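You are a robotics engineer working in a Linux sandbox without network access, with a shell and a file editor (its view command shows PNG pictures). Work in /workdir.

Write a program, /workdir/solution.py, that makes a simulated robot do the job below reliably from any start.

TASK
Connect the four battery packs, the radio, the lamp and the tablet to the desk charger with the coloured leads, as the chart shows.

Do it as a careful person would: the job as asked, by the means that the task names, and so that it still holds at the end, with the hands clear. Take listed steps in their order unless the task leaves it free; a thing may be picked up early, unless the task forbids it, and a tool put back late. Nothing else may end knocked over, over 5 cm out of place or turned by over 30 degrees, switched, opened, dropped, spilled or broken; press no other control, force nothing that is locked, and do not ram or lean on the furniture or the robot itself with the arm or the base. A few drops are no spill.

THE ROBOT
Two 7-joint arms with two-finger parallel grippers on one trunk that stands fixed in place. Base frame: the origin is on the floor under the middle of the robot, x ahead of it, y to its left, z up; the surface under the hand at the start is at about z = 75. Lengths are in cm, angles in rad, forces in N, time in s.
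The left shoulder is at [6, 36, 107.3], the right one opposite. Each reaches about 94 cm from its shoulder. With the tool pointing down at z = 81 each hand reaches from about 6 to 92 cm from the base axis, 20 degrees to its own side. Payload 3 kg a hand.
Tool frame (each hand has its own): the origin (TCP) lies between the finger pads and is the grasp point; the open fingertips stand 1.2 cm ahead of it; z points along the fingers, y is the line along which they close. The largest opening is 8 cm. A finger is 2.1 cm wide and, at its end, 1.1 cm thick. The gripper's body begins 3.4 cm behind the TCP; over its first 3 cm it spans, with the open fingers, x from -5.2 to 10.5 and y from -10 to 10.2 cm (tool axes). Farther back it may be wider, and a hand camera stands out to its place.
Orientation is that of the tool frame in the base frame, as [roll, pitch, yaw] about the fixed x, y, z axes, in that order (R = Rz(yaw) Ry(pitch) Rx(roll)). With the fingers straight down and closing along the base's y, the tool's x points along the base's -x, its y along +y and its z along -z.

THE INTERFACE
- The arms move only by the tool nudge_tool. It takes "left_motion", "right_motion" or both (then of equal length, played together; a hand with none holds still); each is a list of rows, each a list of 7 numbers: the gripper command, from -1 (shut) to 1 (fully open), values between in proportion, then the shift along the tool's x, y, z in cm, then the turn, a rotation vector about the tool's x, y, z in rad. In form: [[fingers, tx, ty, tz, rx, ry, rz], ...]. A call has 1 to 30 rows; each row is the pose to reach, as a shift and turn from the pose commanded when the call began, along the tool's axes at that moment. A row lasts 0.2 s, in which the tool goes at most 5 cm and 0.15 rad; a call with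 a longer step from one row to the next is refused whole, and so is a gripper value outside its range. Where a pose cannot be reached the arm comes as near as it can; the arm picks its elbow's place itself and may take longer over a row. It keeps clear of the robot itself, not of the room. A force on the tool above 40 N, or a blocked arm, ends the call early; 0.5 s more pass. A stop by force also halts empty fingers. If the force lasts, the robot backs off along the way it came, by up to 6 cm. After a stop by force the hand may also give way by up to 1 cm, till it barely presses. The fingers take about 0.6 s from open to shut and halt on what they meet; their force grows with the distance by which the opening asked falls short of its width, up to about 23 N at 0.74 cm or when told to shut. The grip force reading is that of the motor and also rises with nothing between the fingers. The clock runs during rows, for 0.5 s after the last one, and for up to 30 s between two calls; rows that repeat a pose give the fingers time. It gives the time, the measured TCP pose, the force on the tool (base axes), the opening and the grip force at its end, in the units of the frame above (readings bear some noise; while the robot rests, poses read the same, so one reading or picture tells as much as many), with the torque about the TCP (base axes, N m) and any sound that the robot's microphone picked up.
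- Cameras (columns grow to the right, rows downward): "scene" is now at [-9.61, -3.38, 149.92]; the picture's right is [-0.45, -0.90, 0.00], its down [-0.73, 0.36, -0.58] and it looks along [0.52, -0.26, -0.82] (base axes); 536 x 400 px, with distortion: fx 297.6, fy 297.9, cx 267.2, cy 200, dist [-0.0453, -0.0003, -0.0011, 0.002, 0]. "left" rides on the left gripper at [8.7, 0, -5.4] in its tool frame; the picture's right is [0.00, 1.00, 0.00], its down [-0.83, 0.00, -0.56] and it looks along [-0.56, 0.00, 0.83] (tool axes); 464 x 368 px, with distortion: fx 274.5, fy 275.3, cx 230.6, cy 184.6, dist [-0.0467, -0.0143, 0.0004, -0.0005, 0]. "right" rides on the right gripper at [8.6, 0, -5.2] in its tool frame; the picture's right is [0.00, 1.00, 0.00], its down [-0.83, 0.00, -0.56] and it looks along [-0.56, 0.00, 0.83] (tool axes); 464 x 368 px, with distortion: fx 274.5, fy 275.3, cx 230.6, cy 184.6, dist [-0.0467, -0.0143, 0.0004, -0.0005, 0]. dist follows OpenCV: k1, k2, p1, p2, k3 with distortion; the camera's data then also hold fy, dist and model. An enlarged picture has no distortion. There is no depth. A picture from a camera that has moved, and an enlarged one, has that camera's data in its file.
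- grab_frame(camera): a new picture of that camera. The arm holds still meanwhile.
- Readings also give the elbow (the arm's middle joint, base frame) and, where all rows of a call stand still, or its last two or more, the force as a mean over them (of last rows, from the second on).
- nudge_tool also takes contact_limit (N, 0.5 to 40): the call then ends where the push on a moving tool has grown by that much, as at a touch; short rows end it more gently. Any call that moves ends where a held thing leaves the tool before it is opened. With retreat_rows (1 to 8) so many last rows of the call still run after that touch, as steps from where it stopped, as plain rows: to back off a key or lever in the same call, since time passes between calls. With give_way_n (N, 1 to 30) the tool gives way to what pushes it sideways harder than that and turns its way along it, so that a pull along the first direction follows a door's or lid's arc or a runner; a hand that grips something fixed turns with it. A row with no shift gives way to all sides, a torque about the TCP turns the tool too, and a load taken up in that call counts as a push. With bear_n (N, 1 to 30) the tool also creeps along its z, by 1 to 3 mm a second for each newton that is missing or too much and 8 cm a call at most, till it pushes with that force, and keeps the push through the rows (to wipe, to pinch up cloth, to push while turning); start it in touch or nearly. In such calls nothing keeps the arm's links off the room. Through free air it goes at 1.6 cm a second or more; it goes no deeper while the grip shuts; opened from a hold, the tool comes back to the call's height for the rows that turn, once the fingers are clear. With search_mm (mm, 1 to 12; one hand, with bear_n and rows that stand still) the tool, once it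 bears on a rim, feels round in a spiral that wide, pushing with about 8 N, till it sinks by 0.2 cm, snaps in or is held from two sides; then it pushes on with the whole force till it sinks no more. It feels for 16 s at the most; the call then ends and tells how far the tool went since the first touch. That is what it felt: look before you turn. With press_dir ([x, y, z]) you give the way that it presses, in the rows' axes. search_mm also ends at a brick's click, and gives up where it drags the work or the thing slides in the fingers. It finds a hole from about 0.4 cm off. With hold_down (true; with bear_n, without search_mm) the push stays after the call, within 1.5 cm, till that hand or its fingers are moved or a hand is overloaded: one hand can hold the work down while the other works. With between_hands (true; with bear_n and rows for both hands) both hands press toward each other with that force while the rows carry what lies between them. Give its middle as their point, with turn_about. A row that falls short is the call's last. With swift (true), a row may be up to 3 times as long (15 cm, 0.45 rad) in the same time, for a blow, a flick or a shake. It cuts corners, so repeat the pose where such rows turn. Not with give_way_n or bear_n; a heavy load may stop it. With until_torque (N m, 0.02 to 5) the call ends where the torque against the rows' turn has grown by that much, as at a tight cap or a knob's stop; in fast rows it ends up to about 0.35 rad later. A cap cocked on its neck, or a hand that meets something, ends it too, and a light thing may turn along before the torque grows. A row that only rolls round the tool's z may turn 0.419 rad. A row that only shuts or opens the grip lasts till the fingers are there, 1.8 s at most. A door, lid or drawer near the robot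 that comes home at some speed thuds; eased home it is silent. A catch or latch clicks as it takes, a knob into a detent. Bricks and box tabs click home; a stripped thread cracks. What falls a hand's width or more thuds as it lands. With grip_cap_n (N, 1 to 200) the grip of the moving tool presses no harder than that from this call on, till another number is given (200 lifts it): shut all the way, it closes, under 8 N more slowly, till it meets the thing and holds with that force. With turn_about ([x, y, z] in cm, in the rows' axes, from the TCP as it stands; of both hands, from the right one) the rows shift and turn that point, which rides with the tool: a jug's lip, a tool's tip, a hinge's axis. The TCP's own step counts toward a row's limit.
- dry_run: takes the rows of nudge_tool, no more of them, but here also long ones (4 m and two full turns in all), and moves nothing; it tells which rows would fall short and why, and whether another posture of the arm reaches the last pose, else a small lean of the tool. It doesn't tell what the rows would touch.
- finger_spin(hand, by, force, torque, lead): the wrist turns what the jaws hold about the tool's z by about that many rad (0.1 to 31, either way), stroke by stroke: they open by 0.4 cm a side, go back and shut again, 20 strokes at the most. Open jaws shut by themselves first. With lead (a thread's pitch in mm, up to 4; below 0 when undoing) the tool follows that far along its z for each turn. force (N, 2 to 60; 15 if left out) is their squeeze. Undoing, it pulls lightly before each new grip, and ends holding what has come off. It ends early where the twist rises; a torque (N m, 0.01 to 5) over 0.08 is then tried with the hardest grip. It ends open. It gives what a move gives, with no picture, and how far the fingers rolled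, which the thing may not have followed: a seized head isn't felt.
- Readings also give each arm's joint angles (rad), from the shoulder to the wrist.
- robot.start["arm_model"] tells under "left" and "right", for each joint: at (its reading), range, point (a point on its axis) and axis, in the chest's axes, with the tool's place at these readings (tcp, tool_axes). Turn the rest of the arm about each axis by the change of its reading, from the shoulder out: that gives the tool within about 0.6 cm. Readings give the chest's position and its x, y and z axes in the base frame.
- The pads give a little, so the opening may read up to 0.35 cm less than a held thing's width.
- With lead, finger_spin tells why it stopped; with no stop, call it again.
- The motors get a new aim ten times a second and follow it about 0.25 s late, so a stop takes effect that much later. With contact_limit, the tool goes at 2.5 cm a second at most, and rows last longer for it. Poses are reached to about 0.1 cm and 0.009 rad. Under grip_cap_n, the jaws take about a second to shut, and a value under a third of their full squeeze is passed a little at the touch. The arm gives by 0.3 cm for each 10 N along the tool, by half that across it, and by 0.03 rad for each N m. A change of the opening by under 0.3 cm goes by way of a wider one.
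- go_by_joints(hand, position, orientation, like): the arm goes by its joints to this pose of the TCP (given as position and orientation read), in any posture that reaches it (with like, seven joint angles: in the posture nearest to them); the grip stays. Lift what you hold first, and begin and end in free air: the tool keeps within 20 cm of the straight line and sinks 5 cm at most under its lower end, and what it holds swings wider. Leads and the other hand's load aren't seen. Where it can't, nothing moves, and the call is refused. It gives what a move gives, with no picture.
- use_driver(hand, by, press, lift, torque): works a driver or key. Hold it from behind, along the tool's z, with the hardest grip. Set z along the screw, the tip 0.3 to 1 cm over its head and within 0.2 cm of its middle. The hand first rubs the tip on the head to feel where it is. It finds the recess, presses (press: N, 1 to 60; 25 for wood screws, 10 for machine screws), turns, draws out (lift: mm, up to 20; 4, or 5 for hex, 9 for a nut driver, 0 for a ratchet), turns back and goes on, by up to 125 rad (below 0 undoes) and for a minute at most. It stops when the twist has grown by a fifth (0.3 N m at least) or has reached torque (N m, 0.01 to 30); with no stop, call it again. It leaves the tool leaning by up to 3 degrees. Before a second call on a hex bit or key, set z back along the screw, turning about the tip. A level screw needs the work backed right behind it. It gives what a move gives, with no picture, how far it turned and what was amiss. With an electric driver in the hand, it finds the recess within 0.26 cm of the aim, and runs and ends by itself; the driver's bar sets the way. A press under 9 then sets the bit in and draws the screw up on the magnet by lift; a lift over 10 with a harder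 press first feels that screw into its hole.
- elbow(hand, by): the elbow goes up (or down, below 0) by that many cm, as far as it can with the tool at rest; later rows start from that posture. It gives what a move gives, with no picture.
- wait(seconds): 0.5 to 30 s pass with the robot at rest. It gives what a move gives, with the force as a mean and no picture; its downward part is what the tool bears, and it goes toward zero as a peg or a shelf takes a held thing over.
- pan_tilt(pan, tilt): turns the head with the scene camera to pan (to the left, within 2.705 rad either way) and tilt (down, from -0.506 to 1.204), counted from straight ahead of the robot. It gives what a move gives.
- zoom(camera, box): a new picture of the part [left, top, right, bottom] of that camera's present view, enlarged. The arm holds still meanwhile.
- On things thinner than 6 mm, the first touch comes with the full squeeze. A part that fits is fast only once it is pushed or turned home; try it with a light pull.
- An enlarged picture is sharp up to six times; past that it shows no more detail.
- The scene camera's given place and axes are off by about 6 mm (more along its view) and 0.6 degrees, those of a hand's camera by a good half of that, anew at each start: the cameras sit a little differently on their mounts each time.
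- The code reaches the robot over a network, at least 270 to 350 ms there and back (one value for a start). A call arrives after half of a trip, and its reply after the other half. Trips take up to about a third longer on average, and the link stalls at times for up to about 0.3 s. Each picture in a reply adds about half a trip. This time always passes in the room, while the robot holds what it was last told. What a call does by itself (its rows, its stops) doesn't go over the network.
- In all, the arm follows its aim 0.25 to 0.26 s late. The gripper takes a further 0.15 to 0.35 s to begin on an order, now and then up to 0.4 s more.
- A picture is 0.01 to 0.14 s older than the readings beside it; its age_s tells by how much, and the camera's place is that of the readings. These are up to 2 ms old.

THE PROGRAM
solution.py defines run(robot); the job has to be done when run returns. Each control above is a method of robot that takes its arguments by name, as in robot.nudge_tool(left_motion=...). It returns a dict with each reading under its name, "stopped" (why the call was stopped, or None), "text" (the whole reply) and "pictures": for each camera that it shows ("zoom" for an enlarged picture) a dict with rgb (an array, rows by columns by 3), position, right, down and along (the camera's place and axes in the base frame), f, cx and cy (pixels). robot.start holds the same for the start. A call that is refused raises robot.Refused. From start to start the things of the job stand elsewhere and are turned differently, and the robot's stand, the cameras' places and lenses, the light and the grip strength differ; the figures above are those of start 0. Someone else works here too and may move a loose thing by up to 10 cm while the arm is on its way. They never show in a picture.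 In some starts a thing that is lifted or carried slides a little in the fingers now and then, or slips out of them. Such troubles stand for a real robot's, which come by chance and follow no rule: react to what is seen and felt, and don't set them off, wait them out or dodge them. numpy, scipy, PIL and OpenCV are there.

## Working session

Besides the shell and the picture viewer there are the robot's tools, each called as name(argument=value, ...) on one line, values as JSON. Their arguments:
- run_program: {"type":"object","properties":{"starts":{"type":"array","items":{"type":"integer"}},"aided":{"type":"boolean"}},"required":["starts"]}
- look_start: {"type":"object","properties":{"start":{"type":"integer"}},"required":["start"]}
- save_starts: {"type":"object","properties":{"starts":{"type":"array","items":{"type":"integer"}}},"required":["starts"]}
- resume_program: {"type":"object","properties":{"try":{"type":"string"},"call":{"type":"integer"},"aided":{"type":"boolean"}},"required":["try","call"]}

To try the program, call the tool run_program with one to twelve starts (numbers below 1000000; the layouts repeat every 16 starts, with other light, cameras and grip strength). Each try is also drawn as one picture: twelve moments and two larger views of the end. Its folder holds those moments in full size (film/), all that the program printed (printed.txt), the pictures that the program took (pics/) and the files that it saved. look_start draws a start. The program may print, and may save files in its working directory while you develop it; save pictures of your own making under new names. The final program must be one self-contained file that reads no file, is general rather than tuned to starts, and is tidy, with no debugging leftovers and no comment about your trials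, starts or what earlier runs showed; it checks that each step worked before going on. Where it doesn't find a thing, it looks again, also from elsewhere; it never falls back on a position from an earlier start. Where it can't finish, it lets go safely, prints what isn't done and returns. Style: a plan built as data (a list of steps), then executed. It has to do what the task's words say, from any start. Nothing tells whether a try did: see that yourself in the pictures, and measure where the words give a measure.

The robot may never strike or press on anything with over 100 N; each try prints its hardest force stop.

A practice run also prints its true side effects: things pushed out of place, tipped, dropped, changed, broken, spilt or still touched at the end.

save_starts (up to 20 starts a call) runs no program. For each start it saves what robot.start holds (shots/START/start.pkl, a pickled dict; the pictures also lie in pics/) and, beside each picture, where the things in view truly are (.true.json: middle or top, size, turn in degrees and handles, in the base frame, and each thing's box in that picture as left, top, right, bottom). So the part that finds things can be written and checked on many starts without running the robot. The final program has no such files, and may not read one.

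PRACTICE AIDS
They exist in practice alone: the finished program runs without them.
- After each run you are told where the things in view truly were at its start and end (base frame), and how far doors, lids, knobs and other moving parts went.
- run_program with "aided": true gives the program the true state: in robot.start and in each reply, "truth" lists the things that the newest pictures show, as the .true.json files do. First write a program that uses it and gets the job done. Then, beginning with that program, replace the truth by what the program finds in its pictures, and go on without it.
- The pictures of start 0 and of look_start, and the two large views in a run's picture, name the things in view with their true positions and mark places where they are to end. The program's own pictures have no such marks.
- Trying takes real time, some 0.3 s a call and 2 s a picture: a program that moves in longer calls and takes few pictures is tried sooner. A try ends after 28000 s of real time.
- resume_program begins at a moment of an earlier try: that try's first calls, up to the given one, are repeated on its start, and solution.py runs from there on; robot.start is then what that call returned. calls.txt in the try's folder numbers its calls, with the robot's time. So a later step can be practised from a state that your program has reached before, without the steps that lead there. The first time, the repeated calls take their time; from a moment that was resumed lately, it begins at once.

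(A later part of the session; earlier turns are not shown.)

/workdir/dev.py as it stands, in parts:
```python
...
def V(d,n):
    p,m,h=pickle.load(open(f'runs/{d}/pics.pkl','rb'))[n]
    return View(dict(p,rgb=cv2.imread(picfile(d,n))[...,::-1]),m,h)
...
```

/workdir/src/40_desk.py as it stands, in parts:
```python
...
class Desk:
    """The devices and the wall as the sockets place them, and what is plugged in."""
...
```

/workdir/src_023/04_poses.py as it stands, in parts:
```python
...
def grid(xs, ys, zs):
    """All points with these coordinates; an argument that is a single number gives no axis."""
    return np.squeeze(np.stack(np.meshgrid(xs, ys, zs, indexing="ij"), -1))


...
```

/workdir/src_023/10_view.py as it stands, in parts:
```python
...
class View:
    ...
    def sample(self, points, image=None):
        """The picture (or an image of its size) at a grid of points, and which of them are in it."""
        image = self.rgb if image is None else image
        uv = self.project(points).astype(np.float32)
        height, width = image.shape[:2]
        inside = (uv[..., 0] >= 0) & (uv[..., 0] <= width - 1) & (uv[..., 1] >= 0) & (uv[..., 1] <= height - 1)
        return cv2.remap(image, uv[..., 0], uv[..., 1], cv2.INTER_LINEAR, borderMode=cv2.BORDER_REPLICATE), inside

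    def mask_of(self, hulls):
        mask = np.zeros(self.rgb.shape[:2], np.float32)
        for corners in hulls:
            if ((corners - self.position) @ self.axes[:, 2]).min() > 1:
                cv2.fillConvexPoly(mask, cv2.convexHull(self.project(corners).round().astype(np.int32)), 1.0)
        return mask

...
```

```bash
cd /workdir && sed -n 261,500p src/50_job.py
```

```text
        hand = self.hand
        hand.move((grasp.position + HOVER * UP, grasp.rotation), grasp.position + 1.5 * UP, opening=grasp.opening, step=1.2, rest=2)
        if hand.move(grasp.position, step=0.2, rest=2, contact_limit=2.5) and abs(hand.position[2] - grasp.position[2]) > 0.05:
            hand.settle(contact_limit=2.5)
        log("    touch off", hand.position - grasp.position)  #DBG
        if hand.position[2] > grasp.position[2] + 0.45:
            raise Trouble("something is under the fingers")
        slant = abs(hand.rotation[2, 1])
        while hand.opening > width + 2.2 or slant > 0.05 and hand.opening > width + 0.31:
            narrower = max(width + 0.3, hand.opening - 1.6)
            hand.shift(-UP * (hand.opening - narrower) / 2 * slant, opening=narrower, rest=1, contact_limit=6)
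        hand.grip(0)
        if not -0.27 < hand.width - width < excess:
            hand.grip(max(hand.width, width) + 1)
            raise Trouble("the fingers don't hold it alone")

    def drag_out(self, socket):
        """Draws a plug that the fingers can't get at into the open by its cable."""
        hand, desk, plug = self.hand, self.desk, self.lying[socket]
        self.look_down(plug.point(-7), 30)
        drag = plan_drag(desk, plug, self.anchor(socket))
        if drag is None:
            raise Trouble("its cable is out of the hand's reach")
        grasp, poses, self.lying[socket] = drag
        self.hover(grasp, then=poses[-1:])
        self.close_on(grasp._replace(position=grasp.position - 0.07 * UP), 2 * CABLE_RADIUS)
        hand.follow(poses, contact_limit=5)
        hand.shift(-0.8 * UP, step=0.3, contact_limit=2.5)
        self.let_go(1.2)

    def anchor(self, socket):
        """Where the other end of this socket's lead is plugged in, or None."""
        partner = self.desk.plugged.get(self.partner[socket])
        return partner.middle if partner else None

    def carry(self, position, rotation):
        """Brings the held plug there, gently enough to notice a cable that catches."""
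        arrived = self.travel(position, rotation, step=2.0, contact_limit=5)
        self.check_hold()
        if not arrived:
            raise Trouble("the lead or the hand caught on something")

    def check_hold(self):
        if self.hand.width < self.held.width - 0.4:
            raise Trouble("the plug slipped out")
        if self.hand.width > self.held.width + self.held.spin / 2 + 0.1:
            raise Trouble("something is caught beside the plug")

    def tow(self, other):
        """Draws the lead's other plug into the open by the held one."""
        desk, start = self.desk, other.middle
        side = 1 if start[1] < (desk.wall + desk.edge) / 2 else -1
        back = min(start[0] - max(desk.face - 31, SHOULDER[0] + 28), CABLE_LENGTH)
        across = np.sqrt((CABLE_LENGTH + 3 + TOW_PULL) ** 2 - back ** 2)
        goal = np.array([start[0] - back, np.clip(start[1] + side * across, desk.wall + 13, desk.edge), desk.top + CARRY_HEIGHT])
        self.carry(goal, attitude(0, 0.1))
        toward = (goal - start) * (1, 1, 0)
        distance = np.linalg.norm(toward)
        return other.at(other.front + toward / distance * max(0, distance - CABLE_LENGTH - 3), other.axes)

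    def examine(self, socket, least_patch):
        """Sees how the plug sits in the fingers, with the table behind it."""
        hand, desk = self.hand, self.desk
        place = np.array([desk.face - 13, desk.sockets[socket][1], desk.top + CARRY_HEIGHT])
        self.carry(*desk.off_the_wall(place, UPRIGHT))
        self.held.spin *= hand.width > self.held.width + 0.1
        expected = self.held.carried_by(hand.position, hand.rotation)
        seen = fit_plug(expected, [self.look(expected.middle, 6, [])], HELD)
        log("    held", expected, "->", seen, "by", expected.axes.T @ (seen.front - expected.front))  #DBG
        if seen.match < 0.6:
            raise Trouble("the plug isn't seen between the fingers")
        self.held = seen.seen_from(hand.position, hand.rotation)
        log("    patch", round(patch(self.held), 2), "lean", desk.way_in(self.held, socket))  #DBG
        if patch(self.held) < least_patch or desk.way_in(self.held, socket) is None:
            raise Trouble("the plug needs a better grip")

    def held_pitch(self):
        """The hand's pitch at which the held plug is level."""
        return np.arctan2(self.held.axes[2, 0], -self.held.axes[0, 0])

    def push_in(self, socket):
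        """Pushes the held plug into the socket; true if it snapped in, else it is drawn back."""
        hand, desk, held = self.hand, self.desk, self.held
        axes = level(*LEANS[desk.way_in(held, socket)])
        ready = held.hand_pose(desk.sockets[socket] - held.tip * axes[:, 0] - (0.9, 0, 0.05), axes)
        hand.reach(hand.aim, desk.off_the_wall(ready[0] + (-3, 0, 1), ready[1]), step=1.5, rest=0,
                   then=[ready, ready[0] + 2 * FORWARD, self.upright(ready[0])])
        if not hand.move(ready, step=0.6, rest=2, contact_limit=5):
            hand.shift(-3 * FORWARD, step=0.4)
            return False
        hand.settle()
        self.check_hold()
        hand.shift((held.tip + 1.8) * FORWARD, step=0.15, contact_limit=16)
        log("    pushed", hand.sounds, held.carried_by(hand.position, hand.rotation).front - desk.sockets[socket])  #DBG
        if "snap" not in hand.sounds:
            self.check_hold()
            hand.move(hand.aim[0], rest=1, bear_n=18, search_mm=3, press_dir=[float(v) for v in FORWARD @ hand.rotation])
            log("    searched", hand.sounds, held.carried_by(hand.position, hand.rotation).front - desk.sockets[socket])  #DBG
        if "snap" in hand.sounds:
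            return True
        hand.shift(-3 * FORWARD, step=0.4)
        return False

    def let_go(self, opening, way=UP):
        """Opens the fingers and draws them off what they held."""
        self.hand.grip(opening)
        self.held = None
        self.hand.shift(2.2 * way, step=0.5, rest=0)

    def put_down(self, socket):
        """Lays the held plug on a free part of the table."""
        hand, desk, held = self.hand, self.desk, self.held
        if hand.width > held.width - 0.4:
            spot = desk.free_spot(held.colour, hand.position, self.anchor(socket)) - 0.7 * FORWARD
            pitch = np.clip(self.held_pitch(), 0, 0.45)
            with contextlib.suppress(Awkward):
                self.travel(spot + (tip_depth(pitch) + 2.5) * UP, attitude(0, pitch), step=2.0, contact_limit=5, then=[spot])
        self.lower(socket)

    def lower(self, socket):
        """Sets the held plug on the table under the hand."""
        hand = self.hand
        lowest = finger_points(*hand.aim, hand.width)[:, 2].min()
        hand.shift((self.desk.top + 0.1 - lowest) * UP, step=0.3, contact_limit=2.5)
        self.lying[socket] = self.held.carried_by(hand.position, hand.rotation)
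        self.let_go(self.held.width + 0.8)

    def slide_back(self, socket):
        """Takes the held plug low over the table to a place outside the loops that come before its own."""
        hand, desk = self.hand, self.desk
        others = [plug for its, plug in self.lying.items() if its != socket and its not in desk.plugged]
        spot = desk.parking_spot(self.lying[socket], self.leads_before(self.held.colour), others)
        log("    spot", spot, "from", self.lying[socket].middle)  #DBG
        pitch = np.clip(self.held_pitch(), 0, 0.45)
        goal = spot - 0.7 * FORWARD + (tip_depth(pitch) + 1.8) * UP, attitude(0, pitch)
        way = [desk.off_the_wall(*pose, 0.6) for pose in poses_along(hand.aim, [goal], 1.0)]
        arrived = hand.reach(hand.aim, *way, step=1.5, contact_limit=5)
        self.check_hold()
        if not arrived:
            raise Trouble("the lead or the hand caught on something")
        self.lower(socket)

    def seat(self, socket):
        """Puts the held plug into the socket and lets go of it."""
        desk, colour = self.desk, self.held.colour
        for least_patch in (WEAK_PATCH, FIRM_PATCH):
            self.examine(socket, least_patch)
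            if self.push_in(socket):
                desk.plugged[socket] = self.held.at(desk.sockets[socket], np.eye(3))
                if not self.loose(colour):
                    desk.leads[colour] = desk.loops[colour].copy()
                log("DONE", socket)  #DBG
                return self.let_go(self.held.width + 0.3, -self.hand.rotation[:, 2])
        raise Trouble("the plug didn't snap in")

    def with_plug(self, socket, goal, action):
        """Takes the plug for this socket and acts with it; after a trouble it tries again in another way."""
        misses = 0
        for _ in range(TRIES):
            log("STEP", action.__name__, socket, self.colour_of[socket], "misses", misses)  #DBG
            try:
                self.pick(socket, goal, misses)
                return action(socket)
            except Lost:
                raise
            except Trouble as trouble:
                log("TROUBLE", trouble)  #DBG
                last = trouble
            misses = 0 if self.held else misses + 1
            if self.held:
                self.put_down(socket)
            elif isinstance(last, Blocked) or misses % 2 == 0:
                try:
                    self.drag_out(socket)
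                except Trouble as trouble:
                    log("TROUBLE in drag", trouble)  #DBG
                    last = trouble
        raise last

    def deliver(self, socket):
        """Seats the held plug, after towing the lead's other end out if the hand couldn't get at that."""
        desk, partner = self.desk, self.partner[socket]
        other = None if partner in desk.plugged else self.lying.get(partner)
        if other and not plan_grasp(desk, left_lying(other, desk.sockets[socket]), partner):
            if other.middle[1] < desk.wall + 20 or not plan_drag(desk, other, desk.sockets[socket]):
                with contextlib.suppress(Awkward):
                    self.lying[partner] = self.tow(other)
        self.seat(socket)

    # ---- the steps

    def plug_in(self, socket):
        """Brings the right plug to this socket and pushes it home."""
        self.with_plug(socket, socket, self.deliver)

    def park(self, socket):
        """Takes the plug for this socket out of the way of the leads that come before its own."""
        self.with_plug(socket, None, self.slide_back)

    def inspect(self):
        """Looks at every plug in its socket; one that isn't seen there from any side counts as loose again."""
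        desk = self.desk
        for group in (DEVICES[:4], PORTS[:4], PORTS[4:], DEVICES[4:6], DEVICES[6:]):
            doubtful = [socket for socket in group if socket in desk.plugged]
            for offset, pitch in (((1.5, 0, 13), -0.25), ((3, 0, 16), 0.1), ((0, 3, 21), 0.0)):
                if doubtful:
                    middle = np.mean([desk.plugged[socket].middle for socket in doubtful], 0)
                    self.travel(*desk.off_the_wall(*within_reach(middle + offset, attitude(0, pitch))), opening=8)
                    view = self.look(middle, 18, desk.shapes())
                    doubtful = [socket for socket in doubtful if not self.is_home(socket, view)]
            for socket in doubtful:
                del desk.plugged[socket]
                self.lying.pop(socket, None)

    def is_home(self, socket, view):
        seen = fit_plug(self.desk.plugged[socket], [view], SEATED)
        log("CHECK", socket, seen, seen.front - self.desk.sockets[socket])  #DBG
        return seen.match > 0.33 and seen.front[0] > self.desk.sockets[socket][0] - 0.4

    def withdraw(self):
        """Takes the hand away from the work, empty."""
        if self.held:
            self.put_down(next(s for s in self.loose(self.held.colour) if PLUG_FOR[s] == self.held.kind))
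        if self.desk:
            self.travel(self.desk.sockets["port A"] + (-20, 0, 26), attitude(), opening=8)
```

```bash
cd /workdir && cat xp4.py sh.py; ls runs/024_start33 runs/024_start33/*/ | head -60; for s in 33 35 40 41 43 47; do echo "== $s"; grep -hE "ORDER|PARK|spot |AFTER|TROUBLE|GAVE|STEP" runs/024_start$s/log.txt | cut -c1-220; done
```

```text
def run(robot):
    worker = Worker(robot)
    worker.make_room()
    worker.survey()
    worker.find_plugs()
    worker.order = order_leads(worker)
    execute(worker, plan_parking(worker))
    log("AFTER")
    worker.scan(worker.open_leads())
    plan_parking(worker)
    d = worker.desk
    worker.travel(np.array([d.face-10, d.edge-8, d.top+30]), attitude())
    robot.grab_frame(camera="scene")
# sh.py run cols gain n...
import sys
from dev import *
d,cols,gain=sys.argv[1],int(sys.argv[2]),float(sys.argv[3]); ims=[]
for n in sys.argv[4:]:
    dd,n=(n.split(':') if ':' in n else (d,n))
    im=np.clip(cv2.imread(picfile(dd,int(n)))*gain,0,255).astype(np.uint8)
    cv2.putText(im,str(n),(3,16),0,0.6,(0,255,255),2); ims.append(im)
while len(ims)%cols: ims.append(np.zeros_like(ims[0]))
H=max(i.shape[0] for i in ims);W=max(i.shape[1] for i in ims)
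ims=[np.pad(i,((0,H-i.shape[0]),(0,W-i.shape[1]),(0,0))) for i in ims]
cv2.imwrite('m.png',np.vstack([np.hstack(ims[i:i+cols]) for i in range(0,len(ims),cols)]))
runs/024_start33:
calls.txt
desk.pkl
film
film.png
log.txt
pics
pics.pkl
printed.txt
solution.py
tint.pkl

runs/024_start33/film/:
00_0s.png
01_20s.png
02_37s.png
03_61s.png
04_92s.png
05_119s.png
06_143s.png
07_171s.png
08_204s.png
09_259s.png
10_305s.png
11_331s.png

runs/024_start33/pics/:
000_left.json
000_left.png
000_right.json
000_right.png
000_scene.json
000_scene.png
004_right.json
004_right.png
008_zoom.json
008_zoom.png
020_zoom.json
020_zoom.png
025_zoom.json
025_zoom.png
028_zoom.json
028_zoom.png
033_zoom.json
033_zoom.png
035_zoom.json
035_zoom.png
042_zoom.json
042_zoom.png
044_zoom.json
044_zoom.png
049_zoom.json
049_zoom.png
051_zoom.json
051_zoom.png
054_zoom.json
054_zoom.png
057_zoom.json
057_zoom.png
061_zoom.json
== 33
ORDER ('black', 'blue', 'red', 'yellow', 'purple', 'orange', 'green') 17.7 {('black', 'red'): 3.0}
PARK [('port 4', 'red', 2.2), ('pack 3', 'red', 7.2), ('tablet', 'green', 16.4), ('port C', 'green', 18.9), ('port 3', 'yellow', 12.9)]
STEP slide_back port 4 red misses 0
    spot [ 33.97 -19.14  75.06] from [ 44.54 -19.24  75.59]
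STEP slide_back pack 3 red misses 0
    spot [ 33.47 -14.64  75.06] from [ 43.54 -15.02  75.59]
STEP slide_back tablet green misses 0
    spot [ 37.47 -45.64  75.06] from [ 52.24 -40.62  75.52]
STEP slide_back port C green misses 0
    spot [ 40.47 -27.64  75.06] from [ 52.38 -35.79  75.55]
STEP slide_back port 3 yellow misses 0
    spot [40.47  4.36 75.06] from [54.22  4.59 75.58]
AFTER
PARK [('port 3', 'yellow', 8.7)]
== 35
ORDER ('red', 'yellow', 'blue', 'purple', 'black', 'orange', 'green') 17.5 {('red', 'black'): 0.5, ('blue', 'black'): 0.5, ('purple', 'black'): 0.8}
PARK [('port C', 'green', 7.3), ('tablet', 'green', 9.3), ('pack 2', 'black', 12.8), ('port 1', 'black', 14.1), ('pack 4', 'yellow', 4.1), ('port 2', 'blue', 8.7)]
STEP slide_back port C green misses 0
    spot [ 37.93 -18.59  74.97] from [ 46.44 -19.02  75.45]
STEP slide_back tablet green misses 0
    spot [ 38.43 -23.59  74.97] from [ 48.25 -23.38  75.43]
STEP slide_back pack 2 black misses 0
    spot [37.43  1.41 74.97] from [52.45  4.51 75.5 ]
STEP slide_back port 1 black misses 0
    spot [39.93  8.41 74.97] from [55.21  8.38 75.5 ]
STEP slide_back pack 4 yellow misses 0
    spot [41.93 15.91 74.97] from [56.25 15.65 75.49]
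STEP slide_back port 2 blue misses 0
    spot [ 46.93 -10.09  74.97] from [ 57.55 -10.08  75.5 ]
AFTER
PARK []
== 40
ORDER ('red', 'yellow', 'black', 'green', 'blue', 'orange', 'purple') 18.2 {('red', 'yellow'): 3.0, ('yellow', 'black'): 0.5}
PARK [('port 1', 'black', 2.7), ('lamp', 'orange', 1.5), ('port 3', 'yellow', 2.8), ('port A', 'orange', 2.7), ('port 2', 'blue', 7.9), ('port B', 'purple', 12.8), ('radio', 'purple', 12.4)]
STEP slide_back port 1 black misses 0
    spot [49.48 -3.05 75.  ] from [53.52 -3.49 75.6 ]
STEP slide_back lamp orange misses 0
    spot [ 51.98 -31.05  75.  ] from [ 55.26 -30.9   75.48]
STEP slide_back port 3 yellow misses 0
    spot [46.48  4.95 75.  ] from [57.27 10.92 75.57]
STEP slide_back port A orange misses 0
    spot [ 48.98 -23.55  75.  ] from [ 57.64 -23.8   75.52]
STEP slide_back port 2 blue misses 0
    spot [56.48 -9.55 75.  ] from [63.99 -8.51 75.53]
STEP slide_back port B purple misses 0
    spot [ 47.48 -33.55  75.  ] from [ 66.56 -33.36  75.48]
STEP slide_back radio purple misses 0
    spot [ 53.48 -38.55  75.  ] from [ 64.86 -38.45  75.49]
AFTER
PARK []
== 41
ORDER ('black', 'blue', 'red', 'yellow', 'orange', 'purple', 'green') 23.2 {('orange', 'green'): 3.0}
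PARK [('port 3', 'yellow', 1.5), ('pack 4', 'yellow', 6.5), ('port B', 'purple', 4.5), ('port C', 'green', 17.6), ('port 4', 'red', 11.9), ('tablet', 'green', 18.6), ('pack 3', 'red', 17.2)]
STEP slide_back port 3 yellow misses 0
    spot [46.95  0.38 75.03] from [49.28  0.29 75.57]
STEP slide_back pack 4 yellow misses 0
    spot [36.45 -4.12 75.03] from [49.32 -4.51 75.58]
STEP slide_back port B purple misses 0
    spot [ 43.95 -54.12  75.03] from [ 49.62 -54.25  75.54]
STEP slide_back port C green misses 0
    spot [ 38.45 -38.12  75.03] from [ 56.44 -39.83  75.52]
STEP slide_back port 4 red misses 0
    spot [ 39.95 -21.12  75.03] from [ 56.84 -21.13  75.54]
STEP slide_back tablet green misses 0
    spot [ 41.45 -50.12  75.03] from [ 55.49 -42.4   75.5 ]
STEP slide_back pack 3 red misses 0
    spot [ 39.45 -16.62  75.03] from [ 57.01 -16.4   75.55]
AFTER
PARK [('port B', 'purple', 0.6)]
== 43
ORDER ('black', 'red', 'yellow', 'blue', 'orange', 'purple', 'green') 14.7 {}
PARK [('port 4', 'red', 5.8), ('pack 4', 'yellow', 12.3), ('pack 1', 'blue', 5.1), ('port C', 'green', 17.9), ('tablet', 'green', 17.1)]
STEP slide_back port 4 red misses 0
    spot [ 38.46 -15.13  75.03] from [ 52.53 -22.25  75.55]
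STEP slide_back pack 4 yellow misses 0
    spot [41.96 -5.13 75.03] from [55.84 -4.99 75.56]
STEP slide_back pack 1 blue misses 0
    spot [ 49.46 -31.63  75.03] from [ 56.57 -31.88  75.58]
STEP slide_back port C green misses 0
    spot [ 36.96 -27.63  75.03] from [ 56.57 -40.16  75.5 ]
STEP slide_back tablet green misses 0
    spot [ 39.46 -45.13  75.03] from [ 56.94 -44.83  75.51]
AFTER
PARK [('pack 4', 'yellow', 0.2), ('pack 1', 'blue', 3.7)]
== 47
ORDER ('black', 'red', 'yellow', 'blue', 'orange', 'purple', 'green') 17.1 {('black', 'red'): 0.4}
PARK [('tablet', 'green', 8.0), ('port C', 'green', 12.5), ('pack 1', 'blue', 3.9), ('pack 4', 'yellow', 17.7), ('port 3', 'yellow', 13.1), ('pack 3', 'red', 8.8)]
STEP slide_back tablet green misses 0
    spot [ 46.96 -39.6   74.96] from [ 55.55 -38.25  75.44]
STEP slide_back port C green misses 0
    spot [ 46.46 -24.6   74.96] from [ 56.35 -33.74  75.47]
STEP slide_back pack 1 blue misses 0
    spot [ 50.46 -19.1   74.96] from [ 59.52 -21.29  75.51]
STEP slide_back pack 4 yellow misses 0
    spot [44.46  1.9  74.96] from [62.69  1.59 75.52]
STEP slide_back port 3 yellow misses 0
    spot [58.46 10.9  74.96] from [61.73  6.58 75.48]
STEP slide_back pack 3 red misses 0
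    spot [ 47.46 -14.6   74.96] from [ 64.2  -13.19  75.48]
AFTER
PARK [('pack 4', 'yellow', 0.1), ('pack 1', 'blue', 4.6)]
```

```bash
cd /workdir && cat dev.py t19.py; for s in 33 35 40 41 43 47; do echo "== $s"; grep -hE "PIC .* look$|AFTER|ORDER" runs/024_start$s/log.txt | tr '\n' ' ' | sed 's/ \+/ /g' | cut -c1-600; echo; done
```

```text
import glob,pickle,re,sys,json,time
for f in sorted(glob.glob('/workdir/src/*.py')): exec(compile(open(f).read(),f,'exec'))
np.set_printoptions(precision=3,suppress=True,linewidth=200)
def L(s,n,run='009'): return list(pickle.load(open(f'runs/{run}_start{s}/{n}.pkl','rb'))['pictures'].values())[0]
def rough(s): return [float(x) for x in re.search(r'ROUGH (\S+) (\S+)',open(f'runs/009_start{s}/printed.txt').read()).groups()]
S9=(0,2,5,7,8,10,13,14)
def draw(v,plugs,k=2,gain=1.5):
    im=cv2.resize(np.clip(v.rgb*gain,0,255).astype(np.uint8)[...,::-1],None,fx=k,fy=k,interpolation=cv2.INTER_CUBIC)
    for p in plugs:
        h=cv2.convexHull(((v.project(p.corners())+.5)*k-.5).round().astype(np.int32)); cv2.polylines(im,[h],True,(255,255,255),1)
        u=(v.project(p.point(1.5))*k).astype(int); cv2.putText(im,f'{p.kind[0]}{p.match:.2f}',(int(u[0])-20,int(u[1])+8),0,.45,(0,255,255),1)
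    return im
def picfile(d,n): return [f for f in sorted(glob.glob(f'runs/{d}/pics/*.png'),key=lambda f:int(f.split('/')[-1].split('_')[0])) if '/000_' not in f][n]
def V(d,n):
    p,m,h=pickle.load(open(f'runs/{d}/pics.pkl','rb'))[n]
    return View(dict(p,rgb=cv2.imread(picfile(d,n))[...,::-1]),m,h)
def state(s):
    d=f'runs/0{19 if s<8 else 20}_start{s}'
    w=Worker.__new__(Worker); w.desk=Desk(pickle.load(open(d+'/desk.pkl','rb'))[1]); st,leads=pickle.load(open(d+'/state.pkl','rb'))
    w.desk.leads={c:np.pad(l,((0,0),(0,max(0,w.desk.table.shape[1]-l.shape[1]))))[:,:w.desk.table.shape[1]] for c,l in leads.items()}; w.lying={}; w.colour_of={}; w.partner={}; w.misses=0; w.held=None
    for k,(c,kind,f,a,m) in st.items(): w.lying[k]=Plug(c,kind,f,a); w.lying[k].match=m
    for colour,(port,device) in {'red': ('port 4', 'pack 3'), 'orange': ('port A', 'lamp'), 'yellow': ('port 3', 'pack 4'), 'green': ('port C', 'tablet'), 'blue': ('port 2', 'pack 1'), 'purple': ('port B', 'radio'), 'black': ('port 1', 'pack 2')}.items():
        w.colour_of.update({port: colour, device: colour}); w.partner.update({port: device, device: port}); w.desk.expect_loop(colour,(port,device))
    return w
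BGR={'red':(0,0,220),'orange':(0,130,255),'yellow':(0,210,230),'green':(0,160,0),'blue':(220,80,0),'purple':(200,0,150),'black':(0,0,0)}
def mapimg(w,k=0.5):
    d=w.desk; im=np.full((*d.table.shape[:2],3),235.,np.float32)
    for c in COLOURS[::-1]: a=d.leads[c][...,None]; im=im*(1-a)+a*np.array(BGR[c])
    im=np.pad(im,((0,12),(0,0),(0,0)),constant_values=180).astype(np.uint8)
    for s,p in d.sockets.items(): cv2.circle(im,(int((p[1]-d.table[0,0,1])*10),im.shape[0]-7),6,BGR[w.colour_of[s]],-1)
    return cv2.resize(im[::-1,::-1],None,fx=k,fy=k,interpolation=cv2.INTER_AREA)
from dev import *
ims=[]
for d in sys.argv[1:]:
    P=pickle.load(open(f'runs/{d}/pics.pkl','rb')); mount,sock=pickle.load(open(f'runs/{d}/desk.pkl','rb')); desk=Desk(sock)
    f=glob.glob(f'runs/{d}/pics/000_scene.png')
    j=json.load(open(f[0][:-4]+'.json'))
    print(d,desk.face,desk.wall,desk.edge,list(j)[:12])
    v=View(dict(j,rgb=cv2.imread(f[0])[...,::-1]),np.zeros(6),[])
    g=grid(np.arange(desk.face+5,desk.face-50,-.15),np.arange(desk.edge+20,desk.wall-5,-.15),75.)
    im,seen=v.sample(g); im=(im*seen[...,None]).astype(np.uint8)[...,::-1].copy()
    for k in range(0,50,10): cv2.line(im,(0,int((5+k)/.15)),(20,int((5+k)/.15)),(0,0,255),1)
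    ims.append(im[:,:700])
cv2.imwrite('m.png',np.vstack([np.hstack(ims[i:i+2]) for i in range(0,len(ims),2)]))
== 33
 PIC 14 look PIC 15 look PIC 16 look ORDER ('black', 'blue', 'red', 'yellow', 'purple', 'orange', 'green') 17.7 {('black', 'red'): 3.0} PIC 17 look PIC 18 look PIC 19 look PIC 20 look PIC 21 look PIC 22 look PIC 23 look PIC 24 look PIC 25 look PIC 26 look AFTER PIC 27 look PIC 28 look PIC 29 look 

== 35
 PIC 14 look PIC 15 look PIC 16 look ORDER ('red', 'yellow', 'blue', 'purple', 'black', 'orange', 'green') 17.5 {('red', 'black'): 0.5, ('blue', 'black'): 0.5, ('purple', 'black'): 0.8} PIC 17 look PIC 18 look PIC 19 look PIC 20 look PIC 21 look PIC 22 look PIC 23 look PIC 24 look PIC 25 look PIC 26 look PIC 27 look PIC 28 look AFTER PIC 29 look PIC 30 look PIC 31 look 

== 40
 PIC 14 look PIC 15 look PIC 16 look ORDER ('red', 'yellow', 'black', 'green', 'blue', 'orange', 'purple') 18.2 {('red', 'yellow'): 3.0, ('yellow', 'black'): 0.5} PIC 17 look PIC 18 look PIC 19 look PIC 20 look PIC 21 look PIC 22 look PIC 23 look PIC 24 look PIC 25 look PIC 26 look PIC 27 look PIC 28 look PIC 29 look PIC 30 look AFTER PIC 31 look PIC 32 look PIC 33 look 

== 41
 PIC 14 look PIC 15 look PIC 16 look ORDER ('black', 'blue', 'red', 'yellow', 'orange', 'purple', 'green') 23.2 {('orange', 'green'): 3.0} PIC 17 look PIC 18 look PIC 19 look PIC 20 look PIC 21 look PIC 22 look PIC 23 look PIC 24 look PIC 25 look PIC 26 look PIC 27 look PIC 28 look PIC 29 look PIC 30 look AFTER PIC 31 look PIC 32 look PIC 33 look 

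== 43
 PIC 14 look PIC 15 look PIC 16 look ORDER ('black', 'red', 'yellow', 'blue', 'orange', 'purple', 'green') 14.7 {} PIC 17 look PIC 18 look PIC 19 look PIC 20 look PIC 21 look PIC 22 look PIC 23 look PIC 24 look PIC 25 look PIC 26 look AFTER PIC 27 look PIC 28 look PIC 29 look 

== 47
 PIC 14 look PIC 15 look PIC 16 look ORDER ('black', 'red', 'yellow', 'blue', 'orange', 'purple', 'green') 17.1 {('black', 'red'): 0.4} PIC 17 look PIC 18 look PIC 19 look PIC 20 look PIC 21 look PIC 22 look PIC 23 look PIC 24 look PIC 25 look PIC 26 look PIC 27 look PIC 28 look AFTER PIC 29 look PIC 30 look PIC 31 look 
```

```bash
cd /workdir && cat > mos.py <<'E'
# mos.py run:a,b,c run:a,b,c ... -> rectified mosaics
from dev import *
ims=[]
for arg in sys.argv[2:]:
    d,ns=arg.split(':'); mount,sock=pickle.load(open(f'runs/{d}/desk.pkl','rb')); desk=Desk(sock)
    g=grid(np.arange(desk.face+3,desk.face-36,-.12),np.arange(desk.edge+3,desk.edge+3-88,-.12),desk.top+.3)
    best=np.full(g.shape[:2],1e9); out=np.zeros(g.shape[:2]+(3,),np.float32)
    for n in ns.split(','):
        v=V(d,int(n)); im,seen=v.sample(g); bl=v.sample(g,v.mask_of(v.hidden[:4]))[0]
        dist=np.abs(g[...,1]-v.position[1])+1e3*(bl>0)+1e10*~seen
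        im=im*170/np.percentile(v.rgb,75)
        out[dist<best]=im[dist<best]; best=np.minimum(best,dist)
    im=np.clip(out,0,255).astype(np.uint8)[...,::-1].copy()
    cv2.putText(im,arg,(3,16),0,0.5,(0,255,255),2); ims.append(im)
cols=int(sys.argv[1])
while len(ims)%cols: ims.append(np.zeros_like(ims[0]))
H=min(i.shape[0] for i in ims);W=min(i.shape[1] for i in ims)
cv2.imwrite('m.png',np.vstack([np.hstack([i[:H,:W] for i in ims[i:i+cols]]) for i in range(0,len(ims),cols)]))
E
python mos.py 2 024_start33:14,15,16 024_start33:27,28,29 024_start35:14,15,16 024_start35:29,30,31 024_start40:14,15,16 024_start40:31,32,33 && cp m.png m1.png && python mos.py 2 024_start41:14,15,16 024_start41:31,32,33 024_start43:14,15,16 024_start43:27,28,29 024_start47:14,15,16 024_start47:29,30,31
```

```text
(no output)
```

View /workdir/m1.png

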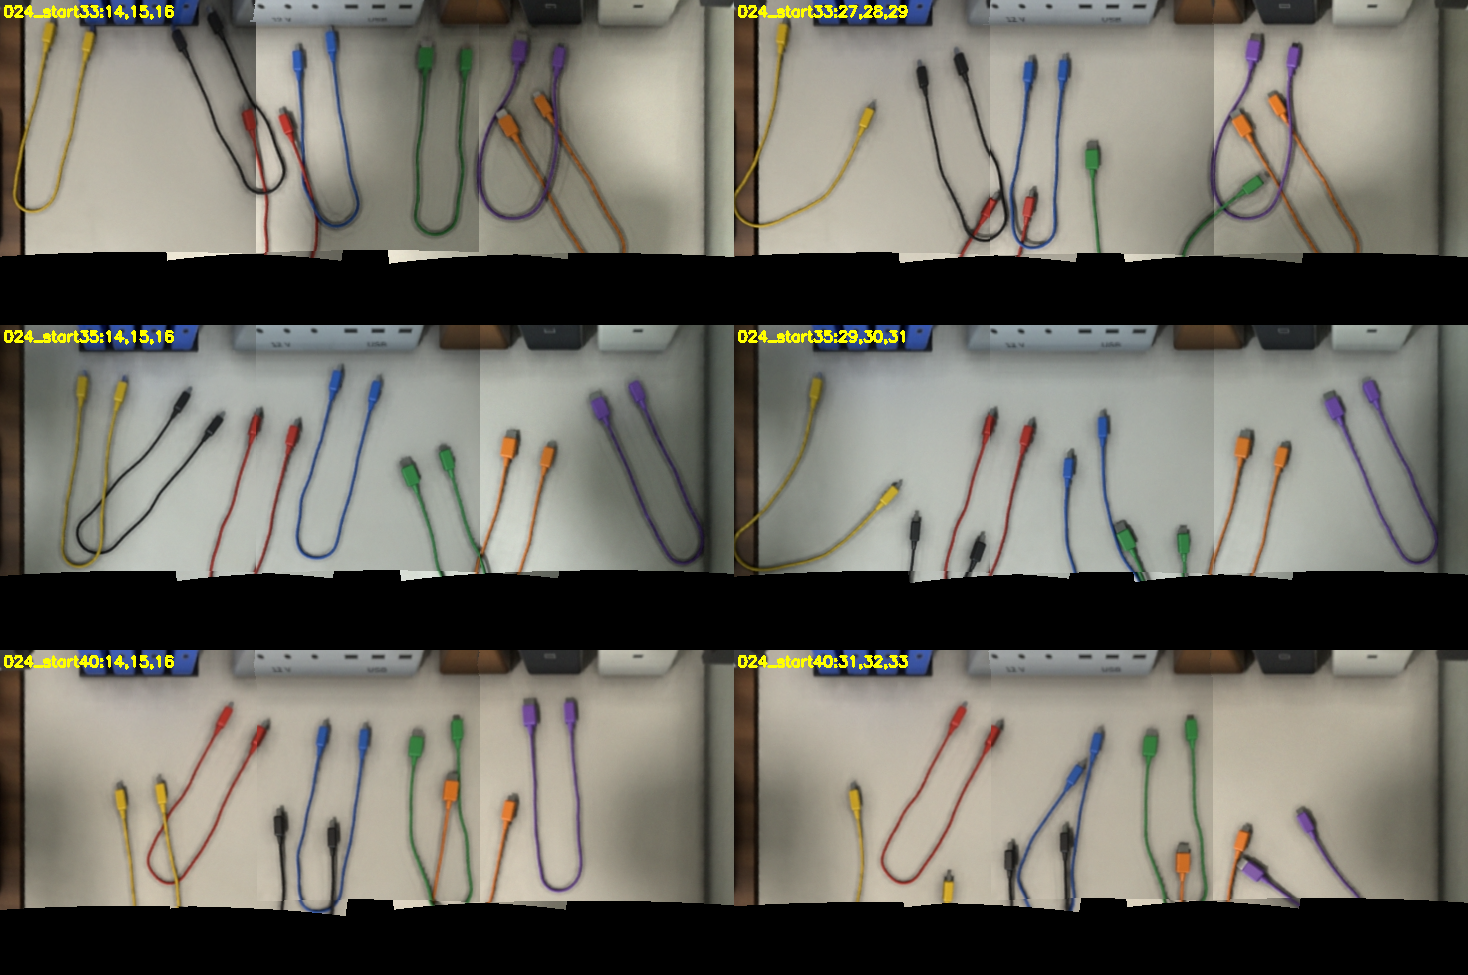

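View /workdir/m.png

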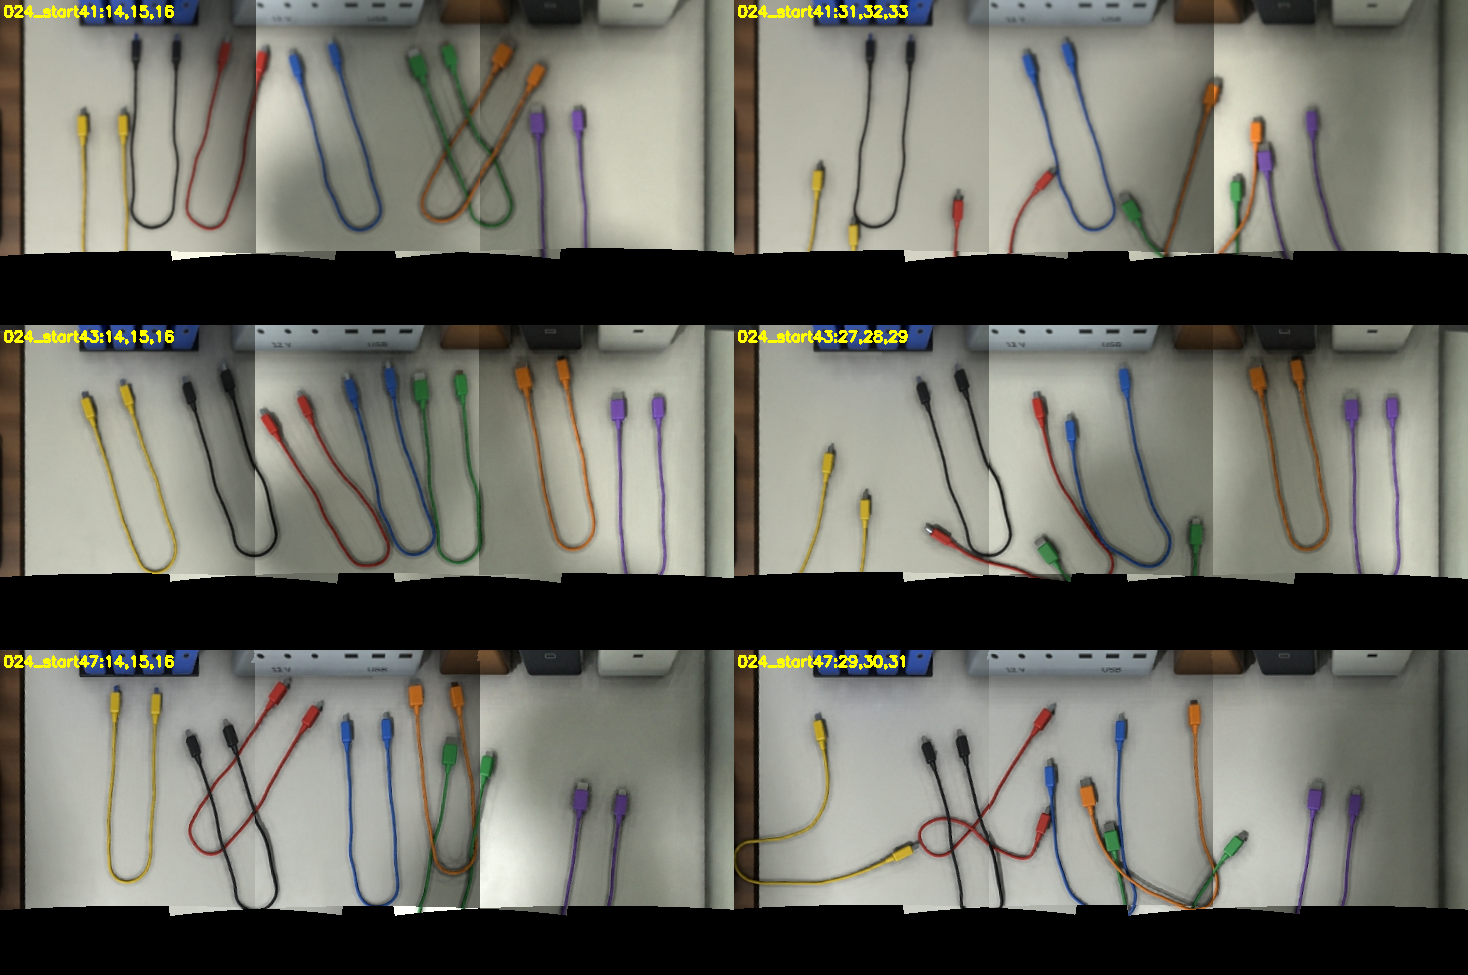

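```bash
cd /workdir && for s in 17 19 20 22 23 24 25 26 27 28 29 31; do echo "== $s"; awk '/STEP/{st=$0} /pop|caught on/{print NR": "st" || "substr($0,1,330)}' runs/023_start$s/log.txt | sed 's/ \+/ /g; s/q \[[^]]*\]//; s/err \[[^]]*\]//' | head -8; done
```

```text
== 17
511: STEP deliver pack 3 red misses 0 || TROUBLE the lead or the hand caught on something
533: STEP deliver pack 3 red misses 0 || TROUBLE the lead or the hand caught on something
539: STEP deliver pack 3 red misses 0 || 606s reach [44.29 -5.12 91.7 ] [-0. 0. -0.25]  F [-0.1, 0.1, -0.8] w 7.98  ['heard: pop']
922: STEP deliver port A orange misses 0 || 1153s reach [ 43.58 -26.96 83.15] [-0. -0. -0.1]  F [-0.6, -0.6, -0.9] w 1.49  ['heard: pop']
1043: STEP deliver tablet green misses 0 || TROUBLE the lead or the hand caught on something
1053: STEP deliver tablet green misses 0 || 1309s reach [ 45.75 -54.64 91.8 ] [-0. -0. -0.25]  F [-0.7, 0.6, 0.0] w 7.98  ['heard: pop']
== 19
622: STEP deliver pack 3 red misses 0 || TROUBLE the lead or the hand caught on something
848: STEP deliver tablet green misses 0 || TROUBLE the lead or the hand caught on something
854: STEP deliver tablet green misses 0 || 1055s reach [ 46.21 -35.95 83. ] [ 0. 0. -0.1]  F [0.4, 1.0, -0.8] w 7.94  ['heard: pop, pop']
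== 20
808: STEP deliver radio purple misses 0 || TROUBLE the lead or the hand caught on something
809: STEP deliver radio purple misses 0 || 923s reach [ 55.85 -60.58 79.01] [-0. -0. 0.45]  F [-0.6, -0.3, 0.2] w 1.12  ['heard: pop']
1055: STEP deliver tablet green misses 1 || 1193s reach [ 58.56 -50.43 82.99] [-0. -0. -0.1]  F [0.8, 0.2, 0.3] w 1.17  ['heard: pop']
1170: STEP deliver tablet green misses 1 || 1358s reach [ 58.46 -63.16 82.94] [-0. -0.01 -0.1 ]  F [0.3, 0.9, -0.5] w 1.16  ['heard: pop']
1469: STEP deliver port A orange misses 0 || 1616s close_on [ 65.54 -33.96 76.53] [ 0.49 -0. 0.3 ]  F [0.1, -0.1, 0.8] w 2.82  stopped in row 10 (right hand): the force on the tool changed by as much as was asked; the commanded pose now ['heard: pop']
== 22
== 23
== 24
673: STEP deliver lamp orange misses 0 || 853s reach [ 54.6 -37.46 82.96] [-0. -0. -0.1]  F [0.6, 0.1, -0.8] w 8.02  ['heard: pop']
800: STEP deliver port C green misses 0 || 1010s reach [ 58.44 -14.58 82.99] [ 0. 0. -0.1]  F [-0.3, 0.1, 0.5] w 1.49  ['heard: pop']
== 25
== 26
910: STEP deliver tablet green misses 0 || TROUBLE the lead or the hand caught on something
940: STEP deliver tablet green misses 0 || TROUBLE the lead or the hand caught on something
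967: STEP deliver tablet green misses 0 || TROUBLE the lead or the hand caught on something
== 27
== 28
== 29
== 31
422: STEP deliver pack 3 red misses 0 || TROUBLE the lead or the hand caught on something
426: STEP deliver pack 3 red misses 0 || 489s let_go [ 61.91 -10.45 79.07] [-0.12 0.02 0.55]  F [0.2, 0.1, -0.3] w 1.9  ['heard: pop']
```

```bash
cd /workdir && python st.py 023 | tail -22; for s in 17 19 20 22 23 24 25 26 27 28 29 31; do echo "== $s: $(grep -c DONE runs/023_start$s/log.txt) done; $(grep TROUBLE runs/023_start$s/log.txt | sed 's/TROUBLE //; s/the //g' | cut -c1-22 | uniq -c | tr -s ' ' | tr '\n' ';')"; done
```

```text
023_start28 291 pack 3 fail 0.82 [-0.84  0.02 -0.26] [-0.32  0.01 -0.66]
023_start28 304 pack 3 fail 0.9 [-0.83  0.02 -0.15] [-0.33 -0.   -0.72]
023_start29 252 port 1 fail 0.45 [-0.34  0.02 -0.1 ] [-0.16  0.01 -0.1 ]
round Counter({'snap': 89, 'search': 8, 'fail': 3})
    snap patch [0.33 0.77 0.96] mean [ 0.02  0.01 -0.15  0.02  0.01 -0.15] sd [0.1  0.04 0.08 0.1  0.04 0.08]
    search patch [0.3  0.53 0.67] mean [-0.88  0.06 -0.03  0.01  0.01 -0.36] sd [0.1  0.04 0.09 0.07 0.05 0.23]
flat Counter({'snap': 32, 'search': 4})
    snap patch [0.29 0.6  0.7 ] mean [ 0.03  0.02 -0.1   0.03  0.02 -0.1 ] sd [0.08 0.03 0.05 0.08 0.03 0.05]
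    search patch [0.27 0.36 0.5 ] mean [-0.76  0.11 -0.03  0.02  0.01 -0.18] sd [0.17 0.06 0.07 0.06 0.02 0.18]
small Counter({'snap': 26, 'search': 9})
    snap patch [0.31 0.44 0.5 ] mean [ 0.01  0.   -0.11  0.01  0.   -0.11] sd [0.05 0.04 0.04 0.05 0.04 0.04]
    search patch [0.35 0.37 0.47] mean [-0.44 -0.04 -0.04 -0.03  0.02 -0.11] sd [0.24 0.1  0.09 0.08 0.03 0.05]
{"the plug lies out of the hand's reach": 22, "the fingers don't hold it alone": 32, 'the plug needs a better grip': 36, 'the lead or the hand caught on something': 10, "the plug isn't seen between the fingers": 1, 'something is under the fingers': 9, "the arm can't get there clear of the wall and of itself": 39, "in drag the arm can't get there clear of the wall and of itself": 18, "in drag its cable is out of the hand's reach": 14, 'the plug slipped out': 2, "in drag the fingers don't hold it alone": 2, 'in drag something is under the fingers': 4, "the plug didn't snap in": 1}
== 17: 16 done;  1 plug lies out of hand'; 1 fingers don't hold it ; 1 plug needs a better gr; 2 lead or hand caught on; 1 fingers don't hold it ; 2 plug needs a better gr; 1 plug isn't seen betwee; 1 lead or hand caught on; 1 something is under fin; 2 plug needs a better gr; 1 fingers don't hold it ; 1 plug lies out of hand'; 1 arm can't get there cl; 1 in drag arm can't get ; 2 arm can't get there cl; 1 in drag arm can't get ; 2 arm can't get there cl; 1 in drag arm can't get ;
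== 19: 14 done;  2 something is under fin; 1 plug needs a better gr; 1 lead or hand caught on; 1 fingers don't hold it ; 1 plug lies out of hand'; 1 in drag its cable is o; 1 lead or hand caught on; 2 plug needs a better gr; 1 fingers don't hold it ; 1 plug needs a better gr; 1 plug slipped out; 2 fingers don't hold it ; 1 plug needs a better gr; 2 arm can't get there cl; 2 fingers don't hold it ; 2 arm can't get there cl; 2 fingers don't hold it ;
== 20: 16 done;  4 fingers don't hold it ; 1 plug lies out of hand'; 1 in drag its cable is o; 1 plug lies out of hand'; 1 in drag its cable is o; 1 plug lies out of hand'; 1 in drag its cable is o; 1 plug lies out of hand'; 1 in drag its cable is o; 1 plug lies out of hand'; 1 in drag its cable is o; 1 plug lies out of hand'; 1 in drag its cable is o; 1 lead or hand caught on; 2 something is under fin; 1 in drag fingers don't ; 1 plug lies out of hand'; 3 plug needs a better gr; 1 fingers don't hold it ; 1 plug needs a better gr; 2 fingers don't hold it ; 1 in drag something is u; 2 fingers don't hold it ; 1 in drag something is u; 1 fingers don't hold it ; 1 something is under fin; 1 in drag something is u; 1 plug lies out of hand'; 1 plug needs a better gr;
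== 22: 14 done; 
== 23: 14 done;  2 plug needs a better gr;
== 24: 15 done;  2 plug needs a better gr; 1 plug lies out of hand'; 1 in drag its cable is o; 1 plug lies out of hand'; 1 in drag its cable is o; 1 plug lies out of hand'; 1 in drag its cable is o; 1 plug lies out of hand'; 1 in drag its cable is o; 1 plug lies out of hand'; 1 in drag its cable is o; 1 plug lies out of hand'; 1 in drag its cable is o;
== 25: 14 done;  1 fingers don't hold it ; 2 plug needs a better gr; 4 fingers don't hold it ; 1 in drag its cable is o; 1 plug slipped out; 1 plug needs a better gr; 1 something is under fin; 3 plug needs a better gr; 2 fingers don't hold it ;
== 26: 14 done;  2 something is under fin; 1 fingers don't hold it ; 2 plug lies out of hand'; 1 in drag something is u; 1 plug lies out of hand'; 1 in drag fingers don't ; 2 fingers don't hold it ; 3 plug needs a better gr; 3 lead or hand caught on; 1 plug lies out of hand'; 1 plug needs a better gr;
== 27: 9 done;  2 arm can't get there cl; 1 in drag arm can't get ; 2 arm can't get there cl; 1 in drag arm can't get ; 2 arm can't get there cl; 1 in drag arm can't get ; 2 arm can't get there cl; 1 in drag arm can't get ; 2 arm can't get there cl; 1 in drag arm can't get ; 2 arm can't get there cl; 1 in drag arm can't get ; 2 arm can't get there cl; 1 in drag arm can't get ; 2 arm can't get there cl; 1 in drag arm can't get ; 2 arm can't get there cl; 1 in drag arm can't get ; 2 arm can't get there cl; 1 in drag arm can't get ; 2 arm can't get there cl; 1 in drag arm can't get ; 2 arm can't get there cl; 1 in drag arm can't get ; 2 arm can't get there cl; 1 in drag arm can't get ; 2 arm can't get there cl; 1 in drag arm can't get ; 2 arm can't get there cl; 1 in drag arm can't get ;
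== 28: 14 done;  1 plug didn't snap in;
== 29: 14 done;  5 plug needs a better gr;
== 31: 14 done;  1 fingers don't hold it ; 2 plug needs a better gr; 1 lead or hand caught on; 1 plug lies out of hand';
```

```bash
cd /workdir && for d in runs/023_start* runs/024_start*; do echo "$d $(stat -c %y $d/solution.py | cut -c12-19) $(stat -c %y $d/pics/004_right.png | cut -c12-19) $(stat -c %y $d/log.txt | cut -c12-19) $(stat -c %y $d/film.png | cut -c12-19) $(tail -1 $d/calls.txt | cut -c1-60)"; done; nproc
```

```text
runs/023_start17 12:08:45 00:00:00 12:57:46 00:00:00 713 1736.1 s nudge_tool
runs/023_start19 12:06:56 00:00:00 13:01:23 00:00:00 860 2074.0 s nudge_tool
runs/023_start20 12:06:56 00:00:00 12:56:55 00:00:00 736 1795.2 s nudge_tool
runs/023_start22 12:07:44 00:00:00 12:32:45 00:00:00 332 861.4 s nudge_tool
runs/023_start23 12:08:51 00:00:00 12:36:34 00:00:00 385 971.6 s nudge_tool
runs/023_start24 12:07:44 00:00:00 12:41:18 00:00:00 468 1139.9 s nudge_tool
runs/023_start25 12:08:47 00:00:00 12:51:04 00:00:00 617 1530.5 s nudge_tool
runs/023_start26 12:06:57 00:00:00 12:54:59 00:00:00 684 1733.2 s nudge_tool
runs/023_start27 12:06:57 00:00:00 12:24:06 00:00:00 234 599.6 s nudge_tool
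runs/023_start28 12:07:46 00:00:00 12:37:57 00:00:00 374 982.8 s nudge_tool
runs/023_start29 12:08:47 00:00:00 12:40:26 00:00:00 431 1090.4 s nudge_tool
runs/023_start31 12:07:48 00:00:00 12:39:52 00:00:00 432 1113.8 s nudge_tool
runs/024_start33 13:25:07 00:00:00 13:34:35 00:00:00 142 330.7 s grab_frame
runs/024_start35 13:24:47 00:00:00 13:32:57 00:00:00 148 356.7 s grab_frame
runs/024_start40 13:24:47 00:00:00 13:33:18 00:00:00 159 379.9 s grab_frame
runs/024_start41 13:24:47 00:00:00 13:33:53 00:00:00 171 398.9 s grab_frame
runs/024_start43 13:24:48 00:00:00 13:32:08 00:00:00 135 322.2 s grab_frame
runs/024_start47 13:25:07 00:00:00 13:33:26 00:00:00 162 362.8 s grab_frame
2
```

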